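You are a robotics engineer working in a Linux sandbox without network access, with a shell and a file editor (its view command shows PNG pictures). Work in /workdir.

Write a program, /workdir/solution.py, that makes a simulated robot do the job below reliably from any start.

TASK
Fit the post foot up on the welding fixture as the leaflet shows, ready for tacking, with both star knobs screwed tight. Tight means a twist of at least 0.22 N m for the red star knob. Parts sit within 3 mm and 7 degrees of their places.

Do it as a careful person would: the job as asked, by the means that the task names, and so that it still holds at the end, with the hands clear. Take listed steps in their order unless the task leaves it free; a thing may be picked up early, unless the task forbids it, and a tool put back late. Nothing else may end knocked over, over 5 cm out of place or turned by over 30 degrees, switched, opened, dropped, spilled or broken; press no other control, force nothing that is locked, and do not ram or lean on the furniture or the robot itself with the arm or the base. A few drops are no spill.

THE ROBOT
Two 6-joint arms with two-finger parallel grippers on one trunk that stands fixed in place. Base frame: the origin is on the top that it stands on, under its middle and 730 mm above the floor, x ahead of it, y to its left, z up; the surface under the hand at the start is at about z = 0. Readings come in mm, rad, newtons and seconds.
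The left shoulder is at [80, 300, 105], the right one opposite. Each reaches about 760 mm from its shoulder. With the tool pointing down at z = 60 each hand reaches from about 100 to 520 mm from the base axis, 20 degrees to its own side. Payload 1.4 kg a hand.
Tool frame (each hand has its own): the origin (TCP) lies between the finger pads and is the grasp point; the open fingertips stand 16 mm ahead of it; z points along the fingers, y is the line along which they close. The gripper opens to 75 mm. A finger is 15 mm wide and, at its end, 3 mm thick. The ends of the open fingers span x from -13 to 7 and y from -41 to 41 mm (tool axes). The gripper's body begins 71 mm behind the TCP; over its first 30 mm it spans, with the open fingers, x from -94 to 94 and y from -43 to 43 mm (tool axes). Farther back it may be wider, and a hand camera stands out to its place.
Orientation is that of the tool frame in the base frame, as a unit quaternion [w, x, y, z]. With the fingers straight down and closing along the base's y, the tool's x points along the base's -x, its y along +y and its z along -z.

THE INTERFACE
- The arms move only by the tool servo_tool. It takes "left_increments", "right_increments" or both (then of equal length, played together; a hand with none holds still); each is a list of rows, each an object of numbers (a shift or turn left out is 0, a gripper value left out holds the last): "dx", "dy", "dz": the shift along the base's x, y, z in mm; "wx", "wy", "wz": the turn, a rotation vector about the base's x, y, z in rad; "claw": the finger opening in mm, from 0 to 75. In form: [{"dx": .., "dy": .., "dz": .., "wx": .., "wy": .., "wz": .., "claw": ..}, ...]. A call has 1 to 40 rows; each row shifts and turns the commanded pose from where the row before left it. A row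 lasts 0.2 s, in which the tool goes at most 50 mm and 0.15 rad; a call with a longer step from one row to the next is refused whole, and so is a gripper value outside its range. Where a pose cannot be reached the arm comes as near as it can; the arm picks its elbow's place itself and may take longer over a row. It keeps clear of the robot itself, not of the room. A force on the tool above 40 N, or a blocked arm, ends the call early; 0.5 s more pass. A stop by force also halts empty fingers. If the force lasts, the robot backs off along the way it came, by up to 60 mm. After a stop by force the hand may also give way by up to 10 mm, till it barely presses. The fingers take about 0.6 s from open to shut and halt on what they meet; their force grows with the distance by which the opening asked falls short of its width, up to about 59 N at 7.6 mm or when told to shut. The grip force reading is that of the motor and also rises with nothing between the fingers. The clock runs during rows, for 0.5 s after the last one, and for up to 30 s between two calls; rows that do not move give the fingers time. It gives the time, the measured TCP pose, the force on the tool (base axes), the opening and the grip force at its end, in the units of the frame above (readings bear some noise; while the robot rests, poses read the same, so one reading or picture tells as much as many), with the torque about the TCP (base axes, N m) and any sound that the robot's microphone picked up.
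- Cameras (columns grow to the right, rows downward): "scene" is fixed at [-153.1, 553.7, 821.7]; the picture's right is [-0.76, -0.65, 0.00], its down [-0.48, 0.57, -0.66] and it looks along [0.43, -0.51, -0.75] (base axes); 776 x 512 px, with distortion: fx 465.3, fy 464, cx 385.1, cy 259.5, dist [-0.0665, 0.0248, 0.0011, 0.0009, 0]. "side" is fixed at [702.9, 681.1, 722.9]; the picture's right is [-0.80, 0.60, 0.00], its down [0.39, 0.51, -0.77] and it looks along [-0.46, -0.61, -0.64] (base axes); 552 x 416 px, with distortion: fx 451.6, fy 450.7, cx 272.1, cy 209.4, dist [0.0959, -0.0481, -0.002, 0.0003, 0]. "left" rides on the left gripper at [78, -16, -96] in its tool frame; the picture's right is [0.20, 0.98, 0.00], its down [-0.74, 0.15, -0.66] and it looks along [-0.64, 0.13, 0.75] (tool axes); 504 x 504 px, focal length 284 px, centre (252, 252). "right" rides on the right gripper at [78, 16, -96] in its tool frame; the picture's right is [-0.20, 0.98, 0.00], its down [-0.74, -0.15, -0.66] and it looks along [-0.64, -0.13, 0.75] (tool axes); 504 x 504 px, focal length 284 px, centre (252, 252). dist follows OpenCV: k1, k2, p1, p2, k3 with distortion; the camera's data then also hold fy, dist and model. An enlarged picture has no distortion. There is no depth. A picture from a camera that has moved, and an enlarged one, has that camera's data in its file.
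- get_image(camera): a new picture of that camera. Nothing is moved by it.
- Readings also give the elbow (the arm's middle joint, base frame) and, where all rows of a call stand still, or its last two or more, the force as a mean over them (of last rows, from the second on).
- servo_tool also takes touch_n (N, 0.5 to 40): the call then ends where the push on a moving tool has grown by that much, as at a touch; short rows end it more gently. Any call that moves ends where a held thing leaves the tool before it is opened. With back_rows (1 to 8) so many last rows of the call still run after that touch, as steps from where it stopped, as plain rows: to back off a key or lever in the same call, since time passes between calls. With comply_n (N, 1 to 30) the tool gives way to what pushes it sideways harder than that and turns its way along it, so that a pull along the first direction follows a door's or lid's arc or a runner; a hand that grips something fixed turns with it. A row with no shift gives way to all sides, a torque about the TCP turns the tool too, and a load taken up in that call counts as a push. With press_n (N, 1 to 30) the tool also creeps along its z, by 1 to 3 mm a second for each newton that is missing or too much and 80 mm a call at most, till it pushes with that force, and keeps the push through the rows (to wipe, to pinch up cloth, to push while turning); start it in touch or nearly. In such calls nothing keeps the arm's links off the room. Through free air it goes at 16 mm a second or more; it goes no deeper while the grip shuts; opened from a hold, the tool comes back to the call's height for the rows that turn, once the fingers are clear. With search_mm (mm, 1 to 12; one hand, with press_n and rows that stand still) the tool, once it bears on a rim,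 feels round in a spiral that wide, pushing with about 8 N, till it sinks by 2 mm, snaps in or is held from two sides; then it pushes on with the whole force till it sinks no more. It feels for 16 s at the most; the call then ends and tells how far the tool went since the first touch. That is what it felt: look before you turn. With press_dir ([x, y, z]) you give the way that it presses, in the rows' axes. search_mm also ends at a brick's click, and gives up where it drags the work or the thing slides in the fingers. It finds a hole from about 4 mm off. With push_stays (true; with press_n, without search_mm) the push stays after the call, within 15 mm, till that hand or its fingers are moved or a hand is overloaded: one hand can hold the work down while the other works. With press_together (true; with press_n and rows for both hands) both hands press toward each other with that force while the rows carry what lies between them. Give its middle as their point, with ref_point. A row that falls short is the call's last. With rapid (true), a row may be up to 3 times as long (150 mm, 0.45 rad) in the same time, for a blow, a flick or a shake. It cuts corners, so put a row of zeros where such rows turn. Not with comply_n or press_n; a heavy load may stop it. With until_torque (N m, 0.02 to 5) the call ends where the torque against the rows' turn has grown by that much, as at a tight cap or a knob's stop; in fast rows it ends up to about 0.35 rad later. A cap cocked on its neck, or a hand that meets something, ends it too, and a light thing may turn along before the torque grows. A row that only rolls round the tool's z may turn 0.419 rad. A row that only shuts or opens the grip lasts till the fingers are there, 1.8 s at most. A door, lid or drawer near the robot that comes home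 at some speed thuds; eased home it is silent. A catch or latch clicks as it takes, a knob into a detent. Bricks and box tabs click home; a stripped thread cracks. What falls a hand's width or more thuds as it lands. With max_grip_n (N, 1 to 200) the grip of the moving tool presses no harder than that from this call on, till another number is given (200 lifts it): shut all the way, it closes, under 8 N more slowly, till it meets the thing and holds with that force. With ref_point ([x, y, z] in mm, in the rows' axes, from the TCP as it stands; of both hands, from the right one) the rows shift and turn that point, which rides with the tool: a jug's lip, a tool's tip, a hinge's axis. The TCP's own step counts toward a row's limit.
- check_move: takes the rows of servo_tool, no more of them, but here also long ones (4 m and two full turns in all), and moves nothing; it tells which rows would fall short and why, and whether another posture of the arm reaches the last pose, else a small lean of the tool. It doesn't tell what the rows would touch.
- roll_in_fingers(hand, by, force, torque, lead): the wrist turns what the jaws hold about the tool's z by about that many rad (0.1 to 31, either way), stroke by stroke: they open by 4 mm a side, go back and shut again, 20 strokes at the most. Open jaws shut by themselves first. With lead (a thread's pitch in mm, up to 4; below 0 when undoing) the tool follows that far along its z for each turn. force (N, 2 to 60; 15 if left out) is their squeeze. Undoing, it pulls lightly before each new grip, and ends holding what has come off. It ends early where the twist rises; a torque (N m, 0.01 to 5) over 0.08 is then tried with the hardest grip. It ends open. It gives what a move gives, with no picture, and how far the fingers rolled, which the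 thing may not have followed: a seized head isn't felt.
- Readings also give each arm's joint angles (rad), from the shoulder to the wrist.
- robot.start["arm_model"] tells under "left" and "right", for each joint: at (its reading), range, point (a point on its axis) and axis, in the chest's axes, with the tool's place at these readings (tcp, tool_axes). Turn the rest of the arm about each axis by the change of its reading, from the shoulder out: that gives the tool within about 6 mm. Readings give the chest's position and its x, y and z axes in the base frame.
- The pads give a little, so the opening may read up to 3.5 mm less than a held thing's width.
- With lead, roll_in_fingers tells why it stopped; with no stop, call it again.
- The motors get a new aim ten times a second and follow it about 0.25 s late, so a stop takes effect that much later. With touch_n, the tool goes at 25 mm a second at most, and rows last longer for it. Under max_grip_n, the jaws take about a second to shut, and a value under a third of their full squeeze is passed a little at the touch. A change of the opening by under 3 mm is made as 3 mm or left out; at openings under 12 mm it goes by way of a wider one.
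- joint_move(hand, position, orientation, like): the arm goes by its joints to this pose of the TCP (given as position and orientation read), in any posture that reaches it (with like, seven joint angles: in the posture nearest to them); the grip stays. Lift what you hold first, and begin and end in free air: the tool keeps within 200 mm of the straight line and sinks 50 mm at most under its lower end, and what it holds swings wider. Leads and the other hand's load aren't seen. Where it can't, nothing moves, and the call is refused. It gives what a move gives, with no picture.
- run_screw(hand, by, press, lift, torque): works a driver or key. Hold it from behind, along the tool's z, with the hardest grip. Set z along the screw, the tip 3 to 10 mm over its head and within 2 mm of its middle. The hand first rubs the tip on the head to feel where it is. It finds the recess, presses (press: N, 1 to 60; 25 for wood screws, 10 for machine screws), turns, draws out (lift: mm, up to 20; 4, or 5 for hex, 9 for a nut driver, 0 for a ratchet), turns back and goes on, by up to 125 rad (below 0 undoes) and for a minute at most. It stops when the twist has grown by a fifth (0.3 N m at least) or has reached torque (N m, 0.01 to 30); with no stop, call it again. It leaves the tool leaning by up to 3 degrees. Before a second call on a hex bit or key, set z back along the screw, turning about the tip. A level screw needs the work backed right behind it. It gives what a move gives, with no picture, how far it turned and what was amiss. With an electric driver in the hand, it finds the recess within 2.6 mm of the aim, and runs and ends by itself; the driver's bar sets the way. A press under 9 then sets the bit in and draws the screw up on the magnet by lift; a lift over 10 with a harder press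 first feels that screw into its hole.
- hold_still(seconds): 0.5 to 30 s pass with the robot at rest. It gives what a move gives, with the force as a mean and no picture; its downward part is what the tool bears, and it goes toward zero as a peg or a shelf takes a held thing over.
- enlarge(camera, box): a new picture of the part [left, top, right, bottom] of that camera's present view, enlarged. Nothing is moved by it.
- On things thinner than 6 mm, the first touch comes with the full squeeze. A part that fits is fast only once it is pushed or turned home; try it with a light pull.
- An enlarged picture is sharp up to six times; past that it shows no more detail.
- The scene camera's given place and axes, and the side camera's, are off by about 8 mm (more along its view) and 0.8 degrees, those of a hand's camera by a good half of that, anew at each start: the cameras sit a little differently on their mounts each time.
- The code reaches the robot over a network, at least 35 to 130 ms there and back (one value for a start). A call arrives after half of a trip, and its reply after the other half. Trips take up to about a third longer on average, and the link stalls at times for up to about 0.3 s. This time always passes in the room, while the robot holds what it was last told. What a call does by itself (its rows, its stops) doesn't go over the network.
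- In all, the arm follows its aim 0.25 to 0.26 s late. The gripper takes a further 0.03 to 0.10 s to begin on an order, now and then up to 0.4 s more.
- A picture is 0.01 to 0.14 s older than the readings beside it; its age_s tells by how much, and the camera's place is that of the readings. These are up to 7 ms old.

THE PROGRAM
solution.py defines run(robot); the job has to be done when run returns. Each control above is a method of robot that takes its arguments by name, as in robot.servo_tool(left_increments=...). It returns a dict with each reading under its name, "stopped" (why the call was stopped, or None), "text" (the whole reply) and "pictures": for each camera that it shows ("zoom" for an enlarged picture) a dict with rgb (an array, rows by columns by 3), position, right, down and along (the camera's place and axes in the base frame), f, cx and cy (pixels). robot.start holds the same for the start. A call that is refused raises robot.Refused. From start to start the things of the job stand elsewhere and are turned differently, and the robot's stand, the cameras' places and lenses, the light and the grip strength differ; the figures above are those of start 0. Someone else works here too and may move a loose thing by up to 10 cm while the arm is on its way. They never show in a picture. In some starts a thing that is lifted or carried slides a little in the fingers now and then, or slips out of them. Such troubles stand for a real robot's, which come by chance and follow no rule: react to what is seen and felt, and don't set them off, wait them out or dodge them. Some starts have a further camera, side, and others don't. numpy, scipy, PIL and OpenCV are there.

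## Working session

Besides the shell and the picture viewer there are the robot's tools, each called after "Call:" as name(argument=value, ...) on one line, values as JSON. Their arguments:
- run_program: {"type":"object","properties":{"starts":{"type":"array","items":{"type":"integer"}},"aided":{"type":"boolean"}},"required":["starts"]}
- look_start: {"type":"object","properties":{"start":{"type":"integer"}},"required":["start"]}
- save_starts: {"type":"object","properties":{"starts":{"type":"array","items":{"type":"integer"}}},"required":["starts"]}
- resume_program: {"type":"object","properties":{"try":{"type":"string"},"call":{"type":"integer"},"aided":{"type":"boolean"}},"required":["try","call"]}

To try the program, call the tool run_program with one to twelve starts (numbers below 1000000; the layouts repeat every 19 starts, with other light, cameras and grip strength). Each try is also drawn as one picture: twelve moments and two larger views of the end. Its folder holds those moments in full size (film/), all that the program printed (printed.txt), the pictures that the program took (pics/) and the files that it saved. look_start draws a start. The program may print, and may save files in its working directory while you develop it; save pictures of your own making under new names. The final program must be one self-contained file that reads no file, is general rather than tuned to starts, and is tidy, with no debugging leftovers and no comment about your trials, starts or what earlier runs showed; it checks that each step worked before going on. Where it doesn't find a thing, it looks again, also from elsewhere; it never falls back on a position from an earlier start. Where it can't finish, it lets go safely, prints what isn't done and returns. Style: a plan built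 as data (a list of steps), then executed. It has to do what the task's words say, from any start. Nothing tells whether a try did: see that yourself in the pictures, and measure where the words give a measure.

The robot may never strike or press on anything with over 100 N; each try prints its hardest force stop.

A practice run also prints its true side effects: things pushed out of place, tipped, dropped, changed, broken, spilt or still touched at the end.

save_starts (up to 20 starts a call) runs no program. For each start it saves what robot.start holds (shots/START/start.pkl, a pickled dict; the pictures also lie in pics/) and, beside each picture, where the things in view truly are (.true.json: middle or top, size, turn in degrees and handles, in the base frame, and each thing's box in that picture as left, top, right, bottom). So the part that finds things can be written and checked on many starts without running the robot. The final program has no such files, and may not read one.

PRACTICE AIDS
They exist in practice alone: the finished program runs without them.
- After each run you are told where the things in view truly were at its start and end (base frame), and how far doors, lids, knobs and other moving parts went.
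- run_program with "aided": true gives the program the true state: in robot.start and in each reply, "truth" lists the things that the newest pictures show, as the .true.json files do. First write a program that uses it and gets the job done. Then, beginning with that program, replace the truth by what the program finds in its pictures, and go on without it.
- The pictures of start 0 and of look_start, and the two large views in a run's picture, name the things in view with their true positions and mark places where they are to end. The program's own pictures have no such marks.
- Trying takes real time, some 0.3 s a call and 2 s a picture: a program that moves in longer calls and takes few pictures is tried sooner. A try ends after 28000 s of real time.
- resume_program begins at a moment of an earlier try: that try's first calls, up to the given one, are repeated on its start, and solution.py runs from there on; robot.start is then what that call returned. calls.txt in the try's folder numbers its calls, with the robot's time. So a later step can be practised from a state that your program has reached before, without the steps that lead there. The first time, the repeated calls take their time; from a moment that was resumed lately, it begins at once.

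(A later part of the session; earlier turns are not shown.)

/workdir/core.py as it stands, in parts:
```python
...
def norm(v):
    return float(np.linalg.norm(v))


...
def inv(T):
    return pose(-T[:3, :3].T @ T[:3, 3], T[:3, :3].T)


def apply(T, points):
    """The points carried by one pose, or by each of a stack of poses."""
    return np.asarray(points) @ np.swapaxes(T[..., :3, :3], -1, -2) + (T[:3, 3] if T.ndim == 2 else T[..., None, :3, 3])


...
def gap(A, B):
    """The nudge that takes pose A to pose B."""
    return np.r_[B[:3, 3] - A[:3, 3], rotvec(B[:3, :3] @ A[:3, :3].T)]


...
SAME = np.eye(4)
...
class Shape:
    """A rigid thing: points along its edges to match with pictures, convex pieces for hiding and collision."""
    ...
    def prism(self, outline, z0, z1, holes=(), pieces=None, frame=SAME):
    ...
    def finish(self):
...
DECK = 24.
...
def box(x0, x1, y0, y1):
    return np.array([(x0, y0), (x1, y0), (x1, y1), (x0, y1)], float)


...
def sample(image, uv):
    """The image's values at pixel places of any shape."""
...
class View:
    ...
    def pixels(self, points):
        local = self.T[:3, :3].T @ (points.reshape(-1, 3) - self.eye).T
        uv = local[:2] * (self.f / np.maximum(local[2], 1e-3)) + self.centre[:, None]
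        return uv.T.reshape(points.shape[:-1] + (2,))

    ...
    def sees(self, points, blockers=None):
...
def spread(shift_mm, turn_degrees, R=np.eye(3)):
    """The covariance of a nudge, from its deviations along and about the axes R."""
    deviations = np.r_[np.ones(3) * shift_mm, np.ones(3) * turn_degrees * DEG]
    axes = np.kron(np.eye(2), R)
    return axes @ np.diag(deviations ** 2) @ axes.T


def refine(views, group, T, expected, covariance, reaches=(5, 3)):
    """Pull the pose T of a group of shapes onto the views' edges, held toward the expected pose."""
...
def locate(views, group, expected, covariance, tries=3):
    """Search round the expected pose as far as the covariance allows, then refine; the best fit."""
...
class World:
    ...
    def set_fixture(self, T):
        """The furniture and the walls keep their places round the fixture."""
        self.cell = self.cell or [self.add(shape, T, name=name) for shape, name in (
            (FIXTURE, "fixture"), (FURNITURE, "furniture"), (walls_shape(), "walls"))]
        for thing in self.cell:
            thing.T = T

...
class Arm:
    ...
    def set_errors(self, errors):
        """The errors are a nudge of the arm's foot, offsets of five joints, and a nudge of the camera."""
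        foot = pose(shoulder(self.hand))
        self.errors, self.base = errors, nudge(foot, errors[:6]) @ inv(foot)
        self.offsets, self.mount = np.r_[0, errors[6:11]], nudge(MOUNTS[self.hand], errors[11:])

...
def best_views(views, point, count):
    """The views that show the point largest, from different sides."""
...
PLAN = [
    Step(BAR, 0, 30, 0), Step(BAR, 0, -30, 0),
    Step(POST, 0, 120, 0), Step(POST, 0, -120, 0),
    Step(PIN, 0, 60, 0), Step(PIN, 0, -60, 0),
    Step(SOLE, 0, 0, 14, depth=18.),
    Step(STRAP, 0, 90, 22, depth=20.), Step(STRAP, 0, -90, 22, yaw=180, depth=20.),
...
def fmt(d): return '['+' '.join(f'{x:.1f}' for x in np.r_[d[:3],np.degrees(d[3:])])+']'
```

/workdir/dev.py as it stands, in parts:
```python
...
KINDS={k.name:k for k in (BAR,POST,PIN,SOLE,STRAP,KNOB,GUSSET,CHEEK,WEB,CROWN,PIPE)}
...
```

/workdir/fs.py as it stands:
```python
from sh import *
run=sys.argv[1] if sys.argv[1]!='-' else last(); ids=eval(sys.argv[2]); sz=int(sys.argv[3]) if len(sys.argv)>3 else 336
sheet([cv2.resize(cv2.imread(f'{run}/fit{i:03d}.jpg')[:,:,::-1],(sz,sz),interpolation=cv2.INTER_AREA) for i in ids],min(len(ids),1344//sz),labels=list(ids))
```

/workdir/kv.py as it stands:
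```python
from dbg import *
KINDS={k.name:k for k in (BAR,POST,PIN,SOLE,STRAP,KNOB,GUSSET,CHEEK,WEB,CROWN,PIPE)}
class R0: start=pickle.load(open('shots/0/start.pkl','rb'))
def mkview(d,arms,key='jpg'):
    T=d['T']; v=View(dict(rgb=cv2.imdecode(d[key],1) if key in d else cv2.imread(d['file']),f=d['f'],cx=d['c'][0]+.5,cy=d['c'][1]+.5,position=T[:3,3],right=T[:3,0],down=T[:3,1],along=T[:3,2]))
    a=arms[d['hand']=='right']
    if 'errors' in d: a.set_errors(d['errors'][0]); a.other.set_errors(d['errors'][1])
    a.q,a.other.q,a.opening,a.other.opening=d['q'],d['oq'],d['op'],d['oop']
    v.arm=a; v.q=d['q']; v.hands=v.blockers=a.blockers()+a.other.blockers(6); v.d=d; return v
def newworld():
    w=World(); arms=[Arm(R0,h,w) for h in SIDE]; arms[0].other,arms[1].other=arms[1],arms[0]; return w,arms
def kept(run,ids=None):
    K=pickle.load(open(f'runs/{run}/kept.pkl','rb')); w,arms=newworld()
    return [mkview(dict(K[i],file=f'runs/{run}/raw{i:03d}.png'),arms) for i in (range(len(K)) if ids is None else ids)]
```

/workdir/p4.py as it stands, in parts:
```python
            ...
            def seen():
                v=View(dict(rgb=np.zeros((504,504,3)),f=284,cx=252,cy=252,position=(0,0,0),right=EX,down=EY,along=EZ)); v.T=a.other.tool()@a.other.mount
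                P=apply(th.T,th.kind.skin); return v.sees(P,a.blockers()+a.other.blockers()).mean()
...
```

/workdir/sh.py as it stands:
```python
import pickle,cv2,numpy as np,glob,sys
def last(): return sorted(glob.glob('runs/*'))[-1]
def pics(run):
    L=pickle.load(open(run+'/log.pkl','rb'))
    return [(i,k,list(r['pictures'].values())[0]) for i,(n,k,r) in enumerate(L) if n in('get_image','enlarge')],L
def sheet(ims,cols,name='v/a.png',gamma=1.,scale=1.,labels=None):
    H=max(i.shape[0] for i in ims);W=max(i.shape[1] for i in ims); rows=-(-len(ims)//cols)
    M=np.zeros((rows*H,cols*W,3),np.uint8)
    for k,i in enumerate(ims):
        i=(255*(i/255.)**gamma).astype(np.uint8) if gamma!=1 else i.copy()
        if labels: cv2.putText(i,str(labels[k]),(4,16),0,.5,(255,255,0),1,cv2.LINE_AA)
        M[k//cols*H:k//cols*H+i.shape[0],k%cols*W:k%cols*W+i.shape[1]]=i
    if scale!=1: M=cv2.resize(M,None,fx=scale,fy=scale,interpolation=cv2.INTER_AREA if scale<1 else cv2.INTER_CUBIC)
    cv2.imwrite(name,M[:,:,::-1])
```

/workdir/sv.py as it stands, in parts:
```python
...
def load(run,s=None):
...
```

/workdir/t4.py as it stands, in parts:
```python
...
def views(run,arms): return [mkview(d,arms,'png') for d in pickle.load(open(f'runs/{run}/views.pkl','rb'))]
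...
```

View /workdir/v/b.png

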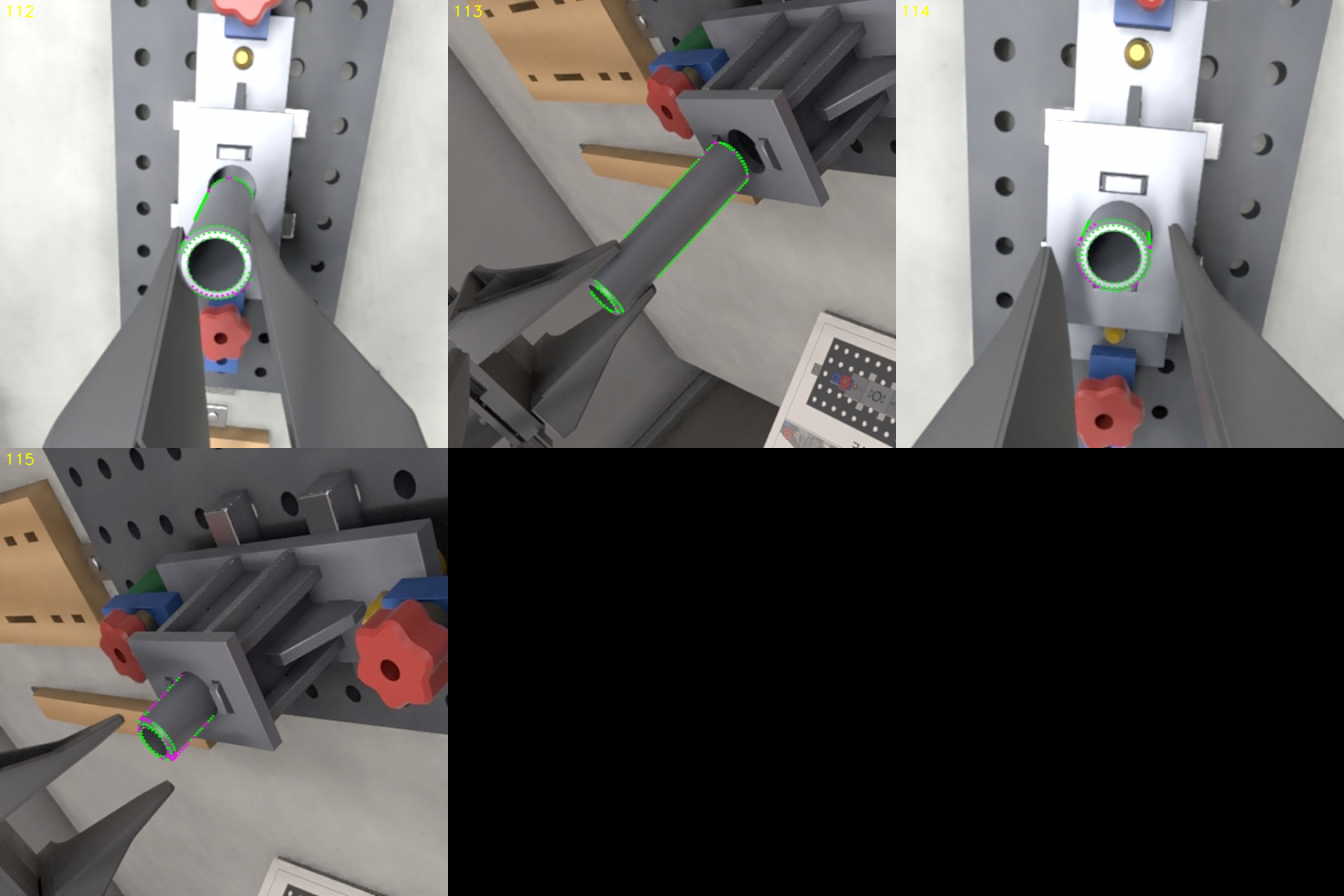

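```bash
cd /workdir; cat > t13.py <<'EOF'
import pickle,glob,sys,numpy as np
NOM={'slotted sole plate':[(0,0,42)],'crown plate':[(0,0,99)],'socket pipe':[(0,0,88.5)],'rest bar':[(0,30,24.5),(0,-30,24.5)],'locating pin':[(0,60,34.5),(0,-60,34.5)],'heel post':[(0,120,31.5),(0,-120,31.5)],
'clamp strap':[(0,99,52),(0,-99,52)],'gusset plate':[(0,35,58.5),(0,-35,58.5)],'cheek plate':[(15,0,67.5),(-15,0,67.5)],'web plate':[(0,17,75.5),(0,-17,75.5)]}
for run in sorted(glob.glob(sys.argv[1])):
    L=pickle.load(open(f'{run}/log.pkl','rb')); T=[r['truth'] for n,k,r in L if r.get('truth')]
    if not T: continue
    F=np.round((pickle.load(open(f'{run}/ckpt.pkl','rb'))[0][1]['F'][:2,3]-[305,-65])/50)*50+[305,-65]
    out=[]; seen={}
    for tr in T[-6:]:
        for t in tr:
            if t['name'] in NOM:
                d=np.array(t['centre'])-np.r_[F,0]-NOM[t['name']]; i=np.linalg.norm(d,axis=1).argmin(); seen[t['name'],i]=(d[i],t['tilt'])
    for (n,i),(d,tilt) in seen.items():
        if np.linalg.norm(d)>1.55 or tilt>0 and tilt<170: out.append(f"{n.split()[-2 if 'plate' in n else -1]} {d[0]:.0f},{d[1]:.0f},{d[2]:.1f} t{tilt}")
    print(run[5:],len(seen),' | '.join(out))
EOF
python3 t13.py 'runs/03[79]_start*'; sed -n '/^@16/,$p' runs/039_start28/notes.txt | head -8 | cut -c1-700
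```

```text
037_start0 16 strap 0,-1,0.0 t1
037_start10 16 
037_start12 16 pipe -1,-1,0.5 t1
037_start13 16 strap 0,0,0.0 t1
037_start14 16 pipe 0,1,0.5 t1 | gusset 1,2,0.5 t0 | bar 0,3,13.5 t180 | strap 1,1,0.0 t1
037_start16 16 crown -1,2,0.0 t0 | pipe -1,3,0.5 t1 | strap 1,-1,0.0 t1 | gusset 1,2,-0.5 t0 | web 0,1,-0.5 t1
037_start17 16 strap 0,1,0.0 t1
037_start18 16 cheek -1,-1,-0.5 t1 | strap 0,-1,0.0 t1
037_start4 11 sole 115,-255,-24.0 t0 | crown 108,-395,-82.0 t0 | pipe 161,17,-45.5 t0 | bar 266,203,-10.5 t0 | pin 4,454,-10.5 t0 | strap 25,114,-44.0 t4 | gusset 23,-379,-27.5 t0 | cheek -18,-265,-27.5 t0 | web -33,-326,-39.5 t0 | cheek 8,-265,-27.5 t0
037_start6 16 strap 0,0,0.0 t1 | gusset 1,2,0.5 t0 | cheek 0,1,-0.5 t1
039_start20 16 gusset 1,2,-0.5 t0
039_start21 16 strap 1,0,0.0 t1
039_start22 16 
039_start23 16 strap 0,0,0.0 t1
039_start24 16 strap 1,-1,0.0 t1 | gusset 1,2,-0.5 t0
039_start27 16 pipe 0,2,-0.5 t0 | strap 1,1,0.0 t1 | gusset 1,2,-0.5 t0 | cheek 0,1,-0.5 t1 | cheek 0,2,-0.5 t0
039_start28 17 crown 111,-401,-82.0 t0 | pipe 171,-58,-45.5 t0 | web -84,-318,-72.5 t90 | strap 1,1,0.0 t1 | gusset 0,2,-0.5 t0
039_start30 17 strap 1,0,0.0 t1 | web 0,1,-0.5 t1 | gusset 1,2,-0.5 t0
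039_start33 16 crown 0,2,0.0 t0 | pipe 0,2,-0.5 t0 | gusset 1,2,-0.5 t0 | web 1,1,-0.5 t1 | strap 0,0,0.0 t1
039_start34 16 pipe 0,2,0.5 t1 | strap 1,0,0.0 t1
@16 call 648 t 1986 cpu 118; 
pick web plate right 1.4; seen 0.83 644 [-1.3 -0.5 -0.1 0.0 1.2 -0.1]; #110; grip -0.4 [-1.0 0.1 -1.3 0.0 -0.1 -0.2]; 
seat web plate right 0.3; STOP stopped in row 17 (right hand): the held thing left the tool; the commanded pose is now the measured one; SHORT []; 
TROUBLE the right arm was stopped in row 17 (right hand): the held thing left the tool; the commanded pose is now the measured one; patch 311 [ 391. -491.   17.] plate 0.28; patch 126 [ 211. -505.   11.] plate -0.14; patch 73 [ 425. -446.    9.] plate -1.15; patch 42 [ 245. -520.   27.] plate -0.15; patch 13 [ 287. -390.   13.] plate -0.39; patch 20 [ 392. -396.    9.] plate -0.68; patch 7 [ 319. -492.   27.] plate -0.14; patch 28 [ 213. -270.    9.] plate -0.19; patch 6 [ 340. -511.    9.] plate -0.63; patch 9 [ 429. -366.    9.] plate -1.2; patch 7 [ 278. -268.   33.] plate -0.16; patch 10 [ 214. -212.    9.] plate -0.25; patch 10 [ 214. -158.    9.] plate -0.3; patch 6 [ 212. -139.    9.]
pick web plate right 21.2; seen 0.67 1173 [-0.7 -2.4 1.2 -1.0 2.2 -0.6]; #117; grip -13.8 [-0.1 -1.0 0.7 -11.9 -0.1 -0.3]; 
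TROUBLE the right hand missed the web plate; patch 124 [ 197. -498.    9.] plate 0.19; patch 47 [ 256. -543.   27.] plate -0.47; patch 20 [ 260. -503.   27.] plate -0.83; patch 61 [ 256. -587.   27.] plate -0.27; patch 579 [ 395. -440.   18.] plate 0.24; patch 79 [ 424. -455.    9.] plate -0.7; patch 6 [ 312. -525.   27.] plate 0.03; patch 29 [ 236. -347.    9.] plate -0.16; patch 8 [ 314. -451.   27.] plate -0.82; patch 15 [ 370. -567.    9.] plate -0.27; patch 9 [ 342. -576.    9.] plate -0.26; patch 22 [ 470. -270.    9.] plate -0.3; closer rests web plate [ 220. -510.    9.] 0.73 0.62; found web plate [ 206. -507.    2.] 0.0; #118; #119; 
TROUBLE there is no way to move the web plate; patch 157 [ 201. -494.    9.] plate 0.08; patch 247 [ 247. -547.   26.] plate -0.27; patch 316 [ 389. -488.   15.] plate 0.36; patch 20 [ 257. -451.   27.] plate 0.04; patch 41 [ 310. -515.   27.] plate -0.05; patch 35 [ 312. -581.   27.] plate -0.06; patch 8 [ 272. -546.   27.] plate 0.04; patch 27 [ 285. -388.   12.] plate -0.43; patch 67 [ 209. -293.    9.] plate -0.18; patch 15 [ 335. -501.   20.] plate 0.13; patch 11 [ 313. -446.   27.] plate -0.25; patch 6 [ 258. -412.   27.] plate -0.0; patch 51 [ 429. -414.    9.] plate -0.14; patch 8 [ 368. -591.    9.] plate 0.02; closer rests web plate [ 389. -488.   15.] 0.22 -0.03; closer tumbles we
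TROUBLE there is no way to move the web plate; patch 113 [ 199. -500.    9.] plate 0.26; patch 18 [ 258. -501.   27.] plate 0.09; patch 224 [ 390. -464.   14.] plate 0.31; patch 25 [ 311. -503.   27.] plate 0.1; patch 13 [ 252. -580.   27.] plate 0.05; patch 30 [ 286. -387.   13.] plate -0.23; patch 11 [ 320. -537.   27.] plate 0.16; patch 10 [ 313. -443.   27.] plate -0.85; patch 6 [ 258. -410.   27.] plate -0.01; patch 54 [ 429. -411.    9.] plate -0.18; patch 7 [ 307. -582.   27.] plate -0.33; patch 46 [ 273. -266.   33.] plate -0.01; patch 29 [ 424. -496.    9.] plate -0.8; patch 18 [ 212. -312.    9.] plate 0.03; closer rests web plate [ 390. -464.   14.] 0.18 -0.04; closer tumbles web 
```

```bash
cd /workdir; cat > t14.py <<'EOF'
from core import *
import pickle,glob,sys
np.set_printoptions(linewidth=200,suppress=True)
for run in sorted(glob.glob(sys.argv[1])):
    C=pickle.load(open(f'{run}/ckpt.pkl','rb')); S=C[max(C)][1]; F=S['F']
    L=pickle.load(open(f'{run}/log.pkl','rb')); T=[t for n,k,r in L[-30:] for t in r.get('truth') or []]
    F0=np.round((F[:2,3]-[305,-65])/50)*50+[305,-65]; out=[]
    for n,P,d,s in sorted([t for t in S['things'] if t[3] is not None],key=lambda t:t[3]):
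        if s in (4,5,6,13,14,15,16,17,18):
            k=PLAN[s].kind; m=apply(inv(F)@P,k.shape.middle); nom=apply(PLAN[s].place,k.shape.middle)
            c=[np.array(t['centre'][:2])-F0-nom[:2] for t in T if n in t['name']]; c=min(c[::-1],key=norm) if c else np.array([9,9])
            out.append(f'{n.split()[0][:4]} {(m-nom)[0]:.1f},{(m-nom)[1]:.1f}'+(f'({c[0]:.0f},{c[1]:.0f})' if norm(c)<8 else ''))
    print(run[5:].replace('start',''),(F[:2,3]-F0).round(1),' '.join(out))
EOF
python3 t14.py 'runs/03[79]_start*'
```

```text
037_0 [ 1.  -0.7] loca -0.3,0.2(0,0) loca 0.0,-0.3(0,0) sole -0.0,0.3(0,1) chee 0.1,1.0(0,1) chee 0.2,0.5(0,0) web -0.3,0.2 web -0.1,0.6(0,1) crow 0.3,1.3(0,0) sock 0.8,0.8(0,0)
037_10 [-5.6 -3. ] loca 0.3,0.3(0,0) loca 0.1,-0.1(0,0) sole 0.2,-0.1(1,0) chee 0.5,-0.0(0,0) chee 0.6,0.3(0,0) web 0.2,0.1 web -0.1,0.1(0,1) crow -0.7,0.1(-1,0) sock -0.5,0.0(0,-1)
037_12 [1.1 4.4] loca -0.3,-0.3(0,0) loca 0.3,-0.2(0,0) sole 0.5,-0.1(1,1) chee 0.5,0.7(1,1) chee 0.8,0.8(1,0) web 0.1,0.7 web 0.3,0.2(0,0) crow -0.3,0.6(0,0) sock -1.2,0.1(-1,0)
037_13 [ 4.  -9.3] loca -0.4,-0.3(0,0) loca 0.3,-0.1(0,0) sole -0.7,-0.4(0,0) chee -0.5,1.3(0,0) chee -0.2,0.7(0,0) web -1.0,0.8 web -0.6,-0.1(0,0) crow -1.3,-0.2(-1,0) sock -1.6,0.3(-1,0)
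037_14 [-9.5  4.6] loca 0.4,-0.4(0,0) loca -0.3,-0.1(0,0) sole 0.3,0.4(0,1) chee 0.3,1.2(0,1) chee 0.5,0.6(0,1) web 0.1,0.8 web 0.4,1.1(0,1) crow -0.4,1.8(-1,0) sock -0.3,1.1(-1,0)
037_16 [-11.5   0.6] loca 0.1,-0.1(0,0) loca -0.1,-0.2(0,0) sole -0.1,0.1(0,1) chee -0.1,0.5(0,1) chee 0.3,0.6(0,1) web -0.5,0.8 web 0.1,1.1(0,1) crow -0.4,1.7(0,1) sock -0.9,1.2(0,1)
037_17 [ 8.6 -1.8] loca -0.1,0.0(0,0) loca -0.1,-0.1(0,0) sole 0.5,0.3(1,1) chee 0.5,1.1(1,0) chee 0.7,0.8(1,1) web 0.2,0.6 web 0.4,0.8(1,1) crow -0.3,1.3(0,1) sock -0.6,0.4(0,0)
037_18 [-2.7  0.7] loca 0.2,-0.4(0,0) loca 0.1,-0.4(0,0) sole -0.5,-0.9(0,0) chee -0.7,-0.0(0,0) chee -0.5,-0.1(0,-1) web -0.8,-0.2 web -0.6,-0.4(0,-1) crow -0.7,-0.7(-1,0) sock -1.6,-0.2(-1,0)
037_4 [-0.1  4.1] 
037_6 [3.3 3. ] loca -0.3,-0.2(0,0) loca 0.2,-0.5(0,0) sole -0.0,1.3(0,1) chee 0.1,2.0(0,1) chee 0.2,1.5(0,1) web -0.4,1.7 web 0.0,1.5(0,1) crow 0.4,2.2(-1,1) sock -0.4,2.0(0,0)
039_20 [-1.   0.9] loca 0.1,-0.3(0,0) loca 0.1,-0.1(0,0) sole 0.6,0.7(1,1) chee 0.8,1.1(0,1) chee 1.1,1.0(0,1) web 0.2,0.6 web 0.6,1.0(0,1) crow 1.0,1.3(0,1) sock 1.8,1.9(0,0)
039_21 [-6.6 -5. ] loca -0.2,-0.3(0,0) loca -0.1,-0.2(0,0) sole 0.1,-0.4(1,0) chee 0.2,0.4(0,0) chee 0.2,0.1(0,0) web -0.3,-0.1 web -0.3,0.3(0,0) crow -0.1,0.8(0,0) sock -0.2,1.1(0,0)
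039_22 [-10.2   2.9] loca 0.1,-0.1(0,0) loca 0.1,-0.3(0,0) sole -0.5,-1.2(0,-1) chee -0.2,-0.8(0,0) chee -0.2,-0.8(0,-1) web -0.7,-0.8 web -0.4,-0.4(0,0) crow -0.9,-0.6(-1,0) sock -1.1,-0.3(-1,0)
039_23 [0.1 3.9] loca 0.1,-0.2(0,0) loca 0.1,-0.2(0,0) sole -0.7,-0.3(0,0) chee -0.1,1.1(0,0) chee -0.3,0.6(0,0) web -0.7,0.2 web -0.3,1.2(0,1) crow -1.1,0.2(-1,0) sock -0.9,1.1(-1,1)
039_24 [-18.2  -4.2] loca 0.3,-0.4(0,0) loca -0.3,-0.3(0,0) sole 0.4,0.4(0,1) chee 0.6,0.8(0,1) chee 0.6,0.8(0,0) web -0.1,0.4 web 0.6,0.9(0,1) crow 0.9,1.5(0,1) sock 0.2,1.4(0,1)
039_27 [-2.3 -3.3] loca 0.3,0.2(0,0) loca -0.0,0.4(0,0) sole 0.1,1.3(1,1) chee 0.3,1.8(0,2) chee 0.3,1.6(0,1) web -0.3,1.3 web 0.0,1.6(0,1) crow 0.7,2.3(0,1)
039_28 [ -3.5 -11. ] loca -0.3,0.3(0,0) loca 0.2,-0.2(0,0) sole 0.5,0.5(1,1) chee 0.6,0.8(0,0) chee 0.7,0.9(0,0) web 0.1,0.5(0,1)
039_30 [-12.2  -1.8] loca 0.2,0.0(0,0) loca 0.1,0.2(0,0) sole 0.3,0.7(0,1) chee 0.5,1.0(0,1) chee 0.6,1.2(0,0) web -0.1,1.0(0,1) web 0.4,0.4(0,0) crow 0.2,0.8(0,0) sock -0.3,0.1(0,0)
039_33 [-9.3  4.6] loca -0.1,-0.4(0,0) loca 0.3,0.4(0,0) sole 0.5,0.6(1,1) chee 0.5,0.5(1,1) chee 0.7,1.0(0,1) web 0.4,0.9 web 1.0,0.9(1,1) crow 1.2,1.9(0,2) sock 0.5,1.8(1,1)
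039_34 [ 6.1 -1. ] loca -0.3,-0.3(0,0) loca -0.3,0.1(0,0) sole -0.3,-0.3(0,0) chee -0.2,0.1(0,1) chee 0.1,0.1(0,0) web -0.6,-0.2 web -0.0,-0.2(0,0) crow 0.2,0.8(0,1)
```

```bash
cd /workdir; for r in runs/03[4679]_start*; do echo "$r: $(awk '/^@/{s=$1} /^(pick|seat|park|hand_over)/{m=$1" "$2" "$3} /^TROUBLE/{sub(/;.*/,""); if ($0 ~ /left the tool|not in the|not where|slipped/) {sub(/TROUBLE the /,""); sub(/was stopped in/,""); sub(/\(.*/,""); printf "%s %s: %s | ", s,m,$0}}' $r/notes.txt | cut -c1-330)"; done | sed 's/runs\///'; python3 - <<'EOF'
import re,glob
# in-hand slides seen
for r in sorted(glob.glob('/workdir/runs/03[479]_start*')):
    t=open(r+'/notes.txt').read(); o=[]
    for m in re.finditer(r'^(seat|park|hand_over) (\w+ \w+).*?load ([\d.]+) \d+ \[([^\]]*)\]',t,re.M):
        v=[float(x) for x in m[4].split()]
        if max(map(abs,v[:3]))>2.8 or max(map(abs,v[3:5]))>3.5: o.append(f'{m[2].split()[1] if "plate" not in m[2] else m[2].split()[0]} {m[4]}')
    if o: print(r[14:],' | '.join(o)[:300])
EOF
```

```text
034_start1: 
034_start11: 
034_start15: @2 pick heel post: heel post is not where it was | 
034_start2: 
034_start3: @1 pick rest bar: rest bar is not where it was | 
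034_start4: @11 seat gusset plate: right arm was stopped: stopped in row 5  | 
034_start5: 
034_start7: @7 pick clamp strap: clamp strap is not where it was | @7 pick clamp strap: clamp strap is not in the left hand | 
034_start8: @1 pick rest bar: rest bar is not where it was | @6 seat sole plate: right arm was stopped: stopped in row 6  | @9 seat star knob: star knob is not in the left hand | 
034_start9: @7 pick clamp strap: clamp strap is not where it was | @9 seat star knob: star knob is not in the right hand | @9 seat star knob: star knob is not in the right hand | 
036_start10: 
037_start0: 
037_start10: 
037_start12: @7 pick clamp strap: clamp strap is not where it was | 
037_start13: @8 pick clamp strap: clamp strap is not where it was | 
037_start14: 
037_start16: @18 seat socket pipe: left arm  row 9  | 
037_start17: 
037_start18: 
037_start4: @0 pick rest bar: rest bar is not where it was | @3 seat heel post: left arm  row 16  | @4 pick locating pin: left arm  row 4  | 
037_start6: @2 seat heel post: left arm  row 6  | @7 pick clamp strap: clamp strap is not where it was | 
039_start20: 
039_start21: 
039_start22: 
039_start23: 
039_start24: 
039_start27: @4 seat locating pin: left arm  row 13  | 
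039_start28: @16 seat web plate: right arm  row 17  | 
039_start30: @4 pick locating pin: locating pin is not where it was | 
039_start33: 
039_start34: @18 pick socket pipe: socket pipe is not where it was | @18 pick socket pipe: socket pipe is not where it was | @18 pick socket pipe: socket pipe is not where it was | 
034_start2 bar 1.3 0.4 -5.6 0.1 -0.1 -0.3
034_start3 bar -0.6 -0.8 3.5 -1.7 -1.0 -0.6 | bar 1.9 0.6 -4.3 -0.5 2.1 -0.4
034_start4 knob -0.7 0.3 0.5 0.2 -4.6 0.6
034_start7 bar 1.2 -0.5 -2.9 0.4 -0.2 -1.1 | gusset 0.6 0.0 3.9 -0.5 0.5 -0.6
034_start9 post 2.4 0.3 10.6 -0.8 -0.4 0.1
037_start10 post 3.4 -0.1 -1.1 -0.2 0.2 -0.1 | crown 1.4 -0.1 0.9 -0.1 4.3 -0.4
037_start12 bar 1.3 -0.0 -3.2 -0.1 2.9 -0.3
037_start13 bar 0.4 0.4 -3.0 -0.0 2.2 0.2
037_start14 gusset 1.3 0.2 -3.1 -0.7 0.0 0.1
037_start17 bar -0.5 0.3 0.1 0.5 -3.6 -0.3 | web -0.5 0.2 3.4 0.1 -0.6 0.6
037_start18 bar 1.2 0.0 -3.5 1.0 1.0 -0.9 | strap 0.3 -1.8 -0.2 8.1 -1.3 1.6
039_start22 gusset 1.2 -0.1 -3.2 -0.2 -0.2 0.3
039_start24 strap 2.6 -0.3 -3.0 1.1 7.6 -0.7
039_start27 web 0.6 -0.1 5.1 0.3 -0.2 -0.2
039_start28 strap 0.9 -0.3 0.4 0.5 4.6 -0.4
039_start33 gusset 0.8 0.3 -2.9 -0.7 0.2 0.3
039_start34 knob 0.0 0.4 4.9 -0.5 0.5 0.9awk: fatal: cannot open file `runs/036_start10/notes.txt' for reading: No such file or directory
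```

```bash
cd /workdir; sed -n '/^@16/,$p' runs/039_start28/notes.txt | sed 's/patch [^;]*; //g' | cut -c1-420 | head -20; python3 fs.py runs/039_start28 "[111,112,113,114,115,116,117,118,119,122,123,124]" 336
```

```text
@16 call 648 t 1986 cpu 118; 
pick web plate right 1.4; seen 0.83 644 [-1.3 -0.5 -0.1 0.0 1.2 -0.1]; #110; grip -0.4 [-1.0 0.1 -1.3 0.0 -0.1 -0.2]; 
seat web plate right 0.3; STOP stopped in row 17 (right hand): the held thing left the tool; the commanded pose is now the measured one; SHORT []; 
TROUBLE the right arm was stopped in row 17 (right hand): the held thing left the tool; the commanded pose is now the measured one; closer rests web plate [ 391. -491.   17.] 0.22 0.01; closer tumbles web plate [ 391. -491.   17.] 0.48 0.27; #111; #112; closer rests web plate [ 297. -422.   27.] 0.42 -0.08; closer tumbles web plate [ 297. -422.   27.] 0.44 -0.0; #113; #114; closer rests web plate [ 211. -505.   11.] 
pick web plate right 21.2; seen 0.67 1173 [-0.7 -2.4 1.2 -1.0 2.2 -0.6]; #117; grip -13.8 [-0.1 -1.0 0.7 -11.9 -0.1 -0.3]; 
TROUBLE the right hand missed the web plate; closer rests web plate [ 220. -510.    9.] 0.73 0.62; found web plate [ 206. -507.    2.] 0.0; #118; #119; 
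TROUBLE there is no way to move the web plate; closer rests web plate [ 389. -488.   15.] 0.22 -0.03; closer tumbles web plate [ 389. -488.   15.] 0.54 0.35; #120; #121; closer rests web plate [ 206. -507.    9.] 0.78 0.53; closer tumbles web plate [ 206. -507.    9.] 0.78 0.52; found web plate [ 205. -507.    2.] -0.0; #122; #123; 
TROUBLE there is no way to move the web plate; closer rests web plate [ 390. -464.   14.] 0.18 -0.04; closer tumbles web plate [ 390. -464.   14.] 0.52 0.48; found web plate [ 376. -503.   47.] 0.49; #124; #125; 
pick web plate right 3.2; seen 0.58 342 [-0.0 2.4 -0.4 -0.0 -1.3 0.3]; #126; grip -4.7 [-1.7 0.4 0.0 -0.2 -0.2 -0.1]; 
TROUBLE the right hand missed the web plate; closer rests web plate [ 201. -499.    9.] 0.8 0.57; found web plate [ 205. -507.    2.] -0.0; #127; #128; 
TROUBLE there is no way to move the web plate; closer rests web plate [ 219. -484.    9.] 0.73 0.54; closer tumbles web plate [ 219. -484.    9.] 0.73 0.54; found web plate [ 205. -506.    3.] 0.0; #129; #130; 
TROUBLE there is no way to move the web plate; closer rests web plate [ 389. -477.   14.] 0.26 0.21; closer tumbles web plate [ 389. -477.   14.] 0.8 0.2; #131; #132; closer rests web plate [ 205. -506.    9.] 0.79 0.53; closer tumbles web plate [ 205. -506.    9.] 0.78 0.53; found web plate [ 205. -507.    3.] 0.0; #133; #134; 
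TROUBLE there is no way to move the web plate; closer rests web plate [ 201. -501.    9.] 0.77 0.71; found web plate [ 205. -508.    2.] -0.0; #135; #136; 
TROUBLE there is no way to move the web plate; closer rests web plate [ 201. -500.    9.] 0.8 0.58; found web plate [ 205. -507.    2.] -0.0; #137; #138; 
TROUBLE there is no way to move the web plate; closer rests web plate [ 391. -475.   16.] 0.31 0.1; closer tumbles web plate [ 391. -475.   16.] 0.64 0.57; found web plate [ 381. -457.   30.] 0.09; #139; #140; 
pick web plate right 8.4; seen 0.71 456 [4.5 2.7 -3.7 1.0 0.8 0.5]; #141; grip -5.0 [0.3 0.6 0.4 0.2 0.1 -0.1]; 
TROUBLE the right hand missed the web plate; found web plate [ 207. -507.    3.] -0.0; 
TROUBLE there is no way to move the web plate; 
FAILED 16 there is no way to move the web plate; 
@19 call 828 t 2839; 
```

View /workdir/v/a.png

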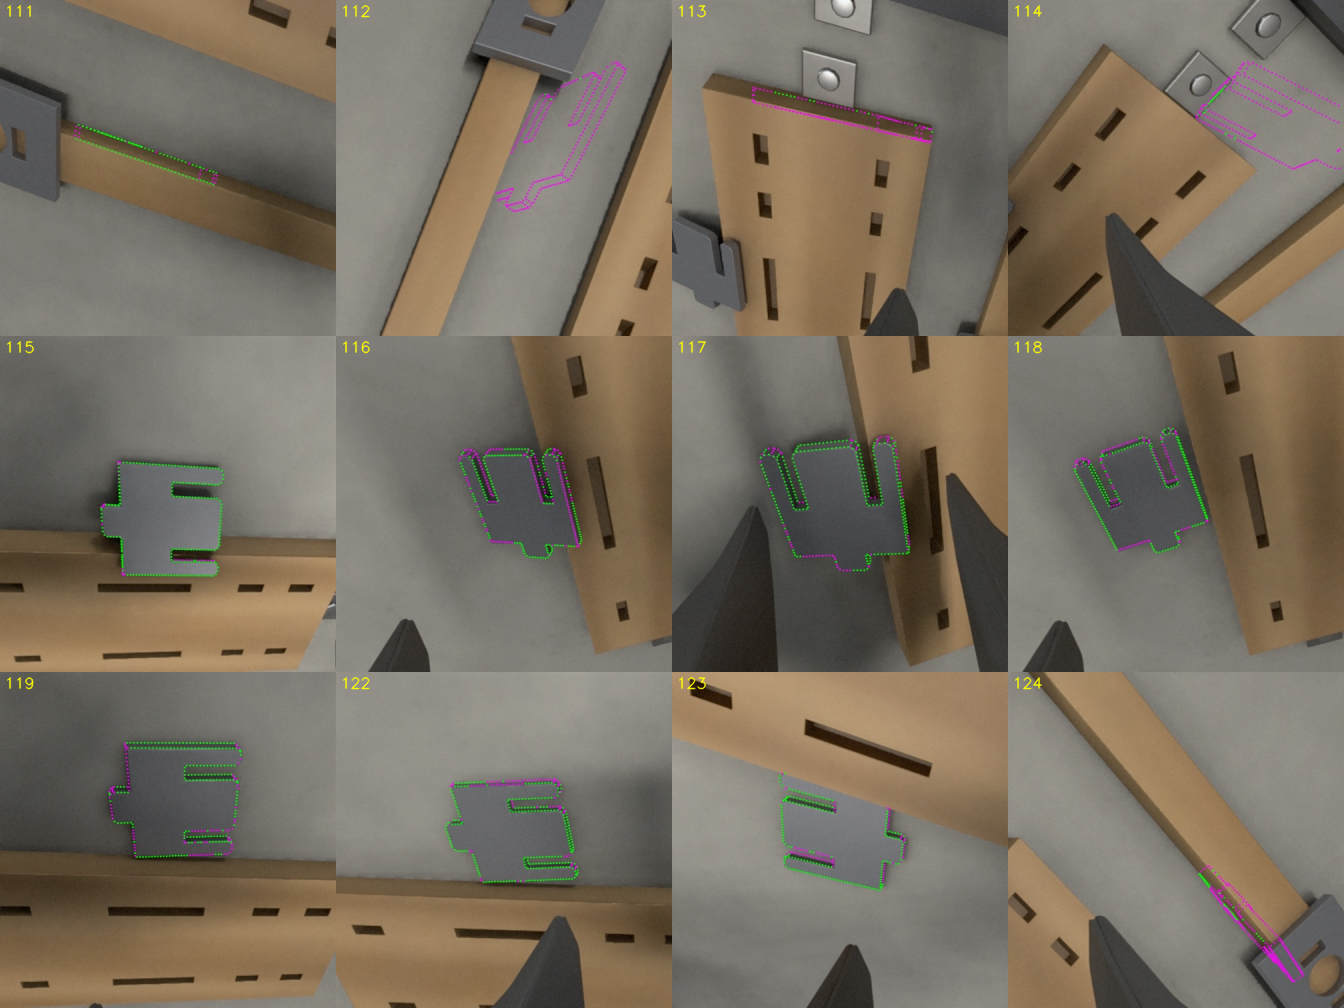

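```bash
cd /workdir; cat t3.py | head -30; cat t4.py | head -20; cat > t15.py <<'EOF'
from t3 import *
import glob
from t4 import views
for run in sorted(glob.glob('runs/03[79]_start*')):
    w,arms=newworld(); C=pickle.load(open(f'{run}/ckpt.pkl','rb'))[0][1]; w.set_fixture(C['F'])
    for a,e in zip(arms,C['arms']): a.set_errors(e[0])
    V=views(run,arms); wood=[];grey=[]
    P=apply(w.fixture,np.array([(x,y,-6) for x in (-48,-5,38) for y in range(-435,-230,20)],float)); G=apply(w.fixture,np.array([(x,y,0) for x in (-45,-15,15,45) for y in range(-135,140,30)],float))
    for v in V:
        logs=np.log(cv2.blur(v.rgb,(3,3)).astype(np.float32)+4); tint=logs[...,::2]-logs[...,1:2]; tint-=np.median(tint[::5,::5],axis=(0,1)).clip(-.2,.2)
        for pts,o in ((P,wood),(G,grey)):
            s=v.sees(pts,v.hands)
            if s.sum()>8: o.append(np.median(sample(tint,v.pixels(pts[s])),0))
    print(run[5:],np.median(wood,0).round(2),np.min(np.abs(wood),0).round(2),np.median(grey,0).round(2))
EOF
python3 t15.py 2>&1 | tail -22
```

```text
from kv import *
def world_of(d):
    w,arms=newworld(); w.set_fixture(d['F'])
    for (nm,T,h),s in zip(d['things'],d['steps']):
        if nm=='leaflet': w.add(LEAFLET,T,name=nm)
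        elif nm in KINDS: t=w.add(KINDS[nm].shape,T,KINDS[nm]); t.step=None if s is None else PLAN[s]
    return w
if __name__=='__main__':
    V=kept('037_start14',[0,1]); d=V[0].d; w=world_of(d); w.things.pop(); patch=d['patch']; kind=BAR
    for v in V: v.odd=evidence(v,None,w)
    print(patch.mean(0),floors(patch),[v.eye.round() for v in V])
    spots=disc(.6*kind.shape.radius+22,3.)
    for first in V:
        sight, first.blockers = align(EZ, unit(first.eye - patch.mean(0))), []
        scored = [pair for place, rest in itertools.product(floors(patch), kind.rests) for pair in top(guesses([first], kind, rest, place, spots), 5)]
        w.unveil(V)
        for s,T in top(scored,15):
            f=rate([first],kind,settle_on([first], kind, T, spread([2.5, 2.5, 8], 8, sight), 2),w)
            print(round(s,2),T[:3,3].round(),T[2,2].round(1),round(np.degrees(np.arctan2(T[1,0],T[0,0]))),'->',f.T[:3,3].round(),f.T[2,2].round(2),round(f.share,2),round(f.merit,2),round(f.surprise,1),round(backing([first],kind,f.T),2))
    f=examine(V,kind,patch,w,kind.rests); print(f.T.round(2),f.share,f.merit)
from r2 import *
def views(run,arms): return [mkview(d,arms,'png') for d in pickle.load(open(f'runs/{run}/views.pkl','rb'))]
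if __name__=='__main__':
  ims=[]
  for run,p in (('037_start10',(554,338,13)),('037_start4',(551,397,14))):
    w,arms,L=state(run,0); V=views(run,arms); p=np.array(p,float)
    lf=[t for t in w.things if t.name=='leaflet'][0]; print(apply(inv(lf.T),p).round(), fmt(gap(SAME,inv(w.fixture)@lf.T)))
    for v in best_views(V,p,3):
        it=[(t.shape,t.T) for t in w.things if t.name=='leaflet' or norm(t.middle-p)<5]
        im=draw(v,it,2); c=v.pixels(p)*2; ims.append(cv2.getRectSubPix(im,(440,440),tuple(float(x) for x in c)))
  sheet(ims,3)
Traceback (most recent call last):
  File "/workdir/t15.py", line 7, in <module>
    V=views(run,arms); wood=[];grey=[]
  File "/workdir/t4.py", line 2, in views
    def views(run,arms): return [mkview(d,arms,'png') for d in pickle.load(open(f'runs/{run}/views.pkl','rb'))]
                                                                           ~~~~^^^^^^^^^^^^^^^^^^^^^^^^^^^^^^
FileNotFoundError: [Errno 2] No such file or directory: 'runs/runs/037_start0/views.pkl'
```

```bash
cd /workdir; sed -i 's/V=views(run,arms); wood/V=views(run[5:],arms); wood/' t15.py; cat >> t15.py <<'EOF'
    lath=Shape(2.).prism(box(100,130,-435,-175),-DECK,14-DECK).finish()
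    for v in V: v.blockers=v.hands+[(KINDS[n].shape,T,2.) for n,T,d,s in C['things'] if n in KINDS]
    f=locate(V,[(lath,SAME)],w.fixture,spread(1.5,.05)); print('    lath',round(f.share,2),fmt(gap(SAME,inv(w.fixture)@f.T)))
EOF
python3 t15.py 2>&1 | paste - - | tail -22
```

```text
037_start0 [ 0.25 -0.36] [0.23 0.27] [-0.03  0.08]	    lath 0.46 [ 1.74 -0.83  0.99  0.01 -0.01  0.01]
037_start10 [ 0.24 -0.29] [0.19 0.25] [-0.03  0.08]	    lath 0.46 [ 2.6   1.15 -2.04 -0.01  0.    0.03]
037_start12 [ 0.24 -0.34] [0.23 0.29] [-0.03  0.08]	    lath 0.45 [ 1.46 -0.01  0.67 -0.01 -0.    0.03]
037_start13 [ 0.23 -0.29] [0.2  0.17] [-0.03  0.08]	    lath 0.43 [ 1.76 -0.53  1.22  0.   -0.    0.01]
037_start14 [ 0.25 -0.31] [0.21 0.24] [-0.03  0.08]	    lath 0.45 [ 2.31 -0.48  0.82  0.03 -0.    0.  ]
037_start16 [ 0.24 -0.31] [0.22 0.27] [-0.03  0.07]	    lath 0.49 [-2.69 -0.44 -0.74 -0.03 -0.    0.03]
037_start17 [ 0.23 -0.27] [0.15 0.11] [-0.03  0.08]	    lath 0.51 [ 2.34 -0.82  0.2   0.   -0.    0.01]
037_start18 [ 0.24 -0.32] [0.22 0.25] [-0.03  0.08]	    lath 0.51 [ 1.95 -0.8  -0.06  0.03 -0.    0.02]
037_start4 [ 0.25 -0.33] [0.23 0.26] [-0.03  0.08]	    lath 0.39 [ 1.3   0.24  1.94 -0.01 -0.01  0.02]
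037_start6 [ 0.26 -0.36] [0.19 0.21] [-0.03  0.09]	    lath 0.58 [ 1.92 -0.73 -0.33  0.01 -0.    0.02]
039_start20 [ 0.25 -0.34] [0.16 0.18] [-0.04  0.08]	    lath 0.52 [ 1.84 -1.27  0.42  0.02 -0.    0.01]
039_start21 [ 0.25 -0.32] [0.22 0.28] [-0.03  0.08]	    lath 0.44 [ 1.56 -0.7   0.86  0.01 -0.    0.01]
039_start22 [ 0.24 -0.31] [0.22 0.25] [-0.03  0.07]	    lath 0.51 [-1.96 -1.11 -0.78 -0.03 -0.   -0.  ]
039_start23 [ 0.24 -0.31] [0.22 0.27] [-0.03  0.08]	    lath 0.45 [ 2.33 -0.47  1.29  0.01 -0.    0.02]
039_start24 [ 0.23 -0.33] [0.22 0.27] [-0.03  0.08]	    lath 0.51 [ 1.39  0.51  1.67 -0.02 -0.01  0.01]
039_start27 [ 0.24 -0.32] [0.21 0.24] [-0.03  0.08]	    lath 0.55 [ 2.5  -0.81  0.04  0.02 -0.    0.01]
039_start28 [ 0.25 -0.3 ] [0.22 0.25] [-0.03  0.08]	    lath 0.45 [ 1.96 -0.96  0.61 -0.   -0.01  0.01]
039_start30 [ 0.25 -0.34] [0.2  0.26] [-0.03  0.08]	    lath 0.5 [ 1.64 -0.3   1.03  0.01 -0.01  0.01]
039_start33 [ 0.24 -0.29] [0.08 0.01] [-0.02  0.08]	    lath 0.52 [ 1.77 -0.42  0.92  0.01 -0.    0.02]
039_start34 [ 0.24 -0.32] [0.13 0.11] [-0.03  0.08]	    lath 0.48 [ 1.78 -0.67  0.19  0.01 -0.    0.01]
```

```bash
cd /workdir; cat > t16.py <<'EOF'
from t3 import *
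from t4 import views
D=[]
for run in ('037_start0','037_start6','039_start23','039_start27','037_start18'):
    w,arms=newworld(); C=pickle.load(open(f'runs/{run}/ckpt.pkl','rb'))[0][1]; w.set_fixture(C['F'])
    for a,e in zip(arms,C['arms']): a.set_errors(e[0])
    V=views(run,arms)
    for v in V: v.blockers=v.hands+[(KINDS[n].shape,T,2.) for n,T,d,s in C['things'] if n in KINDS]
    D.append((w.fixture,best_views(V,apply(w.fixture,(115,-350,-10)),5)))
def sc(x0,x1,y0,y1,h):
    lath=Shape(2.).prism(box(x0,x1,y0,y1),-DECK,h-DECK).finish()
    return np.mean([refine(V,[(lath,SAME)],F,F,spread(.4,.02),(3,)).share for F,V in D])
p=[102,128,-435,-175,14]
for it in range(2):
  for i,r in enumerate((np.arange(-3,3.1,1),np.arange(-3,3.1,1),np.arange(-12,12.1,2),np.arange(-12,12.1,2),np.arange(-2,2.1,1))):
    s=[sc(*[v+d*(j==i) for j,v in enumerate(p)]) for d in r]; p[i]+=r[np.argmax(s)]; print(i,np.round(s,2),p)
EOF
python3 t16.py
```

```text
0 [0.46 0.51 0.58 0.68 0.67 0.65 0.55] [np.float64(102.0), 128, -435, -175, 14]
1 [0.57 0.63 0.69 0.68 0.62 0.57 0.55] [np.float64(102.0), np.float64(127.0), -435, -175, 14]
2 [0.51 0.5  0.51 0.52 0.53 0.62 0.69 0.65 0.65 0.7  0.7  0.7  0.7 ] [np.float64(102.0), np.float64(127.0), np.float64(-425.0), -175, 14]
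3 [0.74 0.73 0.72 0.71 0.72 0.72 0.7  0.66 0.64 0.62 0.58 0.59 0.58] [np.float64(102.0), np.float64(127.0), np.float64(-425.0), np.float64(-187.0), 14]
4 [0.67 0.72 0.74 0.72 0.68] [np.float64(102.0), np.float64(127.0), np.float64(-425.0), np.float64(-187.0), np.float64(14.0)]
0 [0.46 0.54 0.67 0.74 0.65 0.58 0.49] [np.float64(102.0), np.float64(127.0), np.float64(-425.0), np.float64(-187.0), np.float64(14.0)]
1 [0.52 0.57 0.65 0.74 0.73 0.66 0.6 ] [np.float64(102.0), np.float64(127.0), np.float64(-425.0), np.float64(-187.0), np.float64(14.0)]
2 [0.66 0.7  0.68 0.67 0.73 0.74 0.74 0.74 0.74 0.74 0.74 0.74 0.74] [np.float64(102.0), np.float64(127.0), np.float64(-413.0), np.float64(-187.0), np.float64(14.0)]
3 [0.74 0.74 0.74 0.74 0.74 0.74 0.74 0.74 0.72 0.71 0.73 0.73 0.71] [np.float64(102.0), np.float64(127.0), np.float64(-413.0), np.float64(-199.0), np.float64(14.0)]
4 [0.67 0.73 0.74 0.73 0.69] [np.float64(102.0), np.float64(127.0), np.float64(-413.0), np.float64(-199.0), np.float64(14.0)]
```

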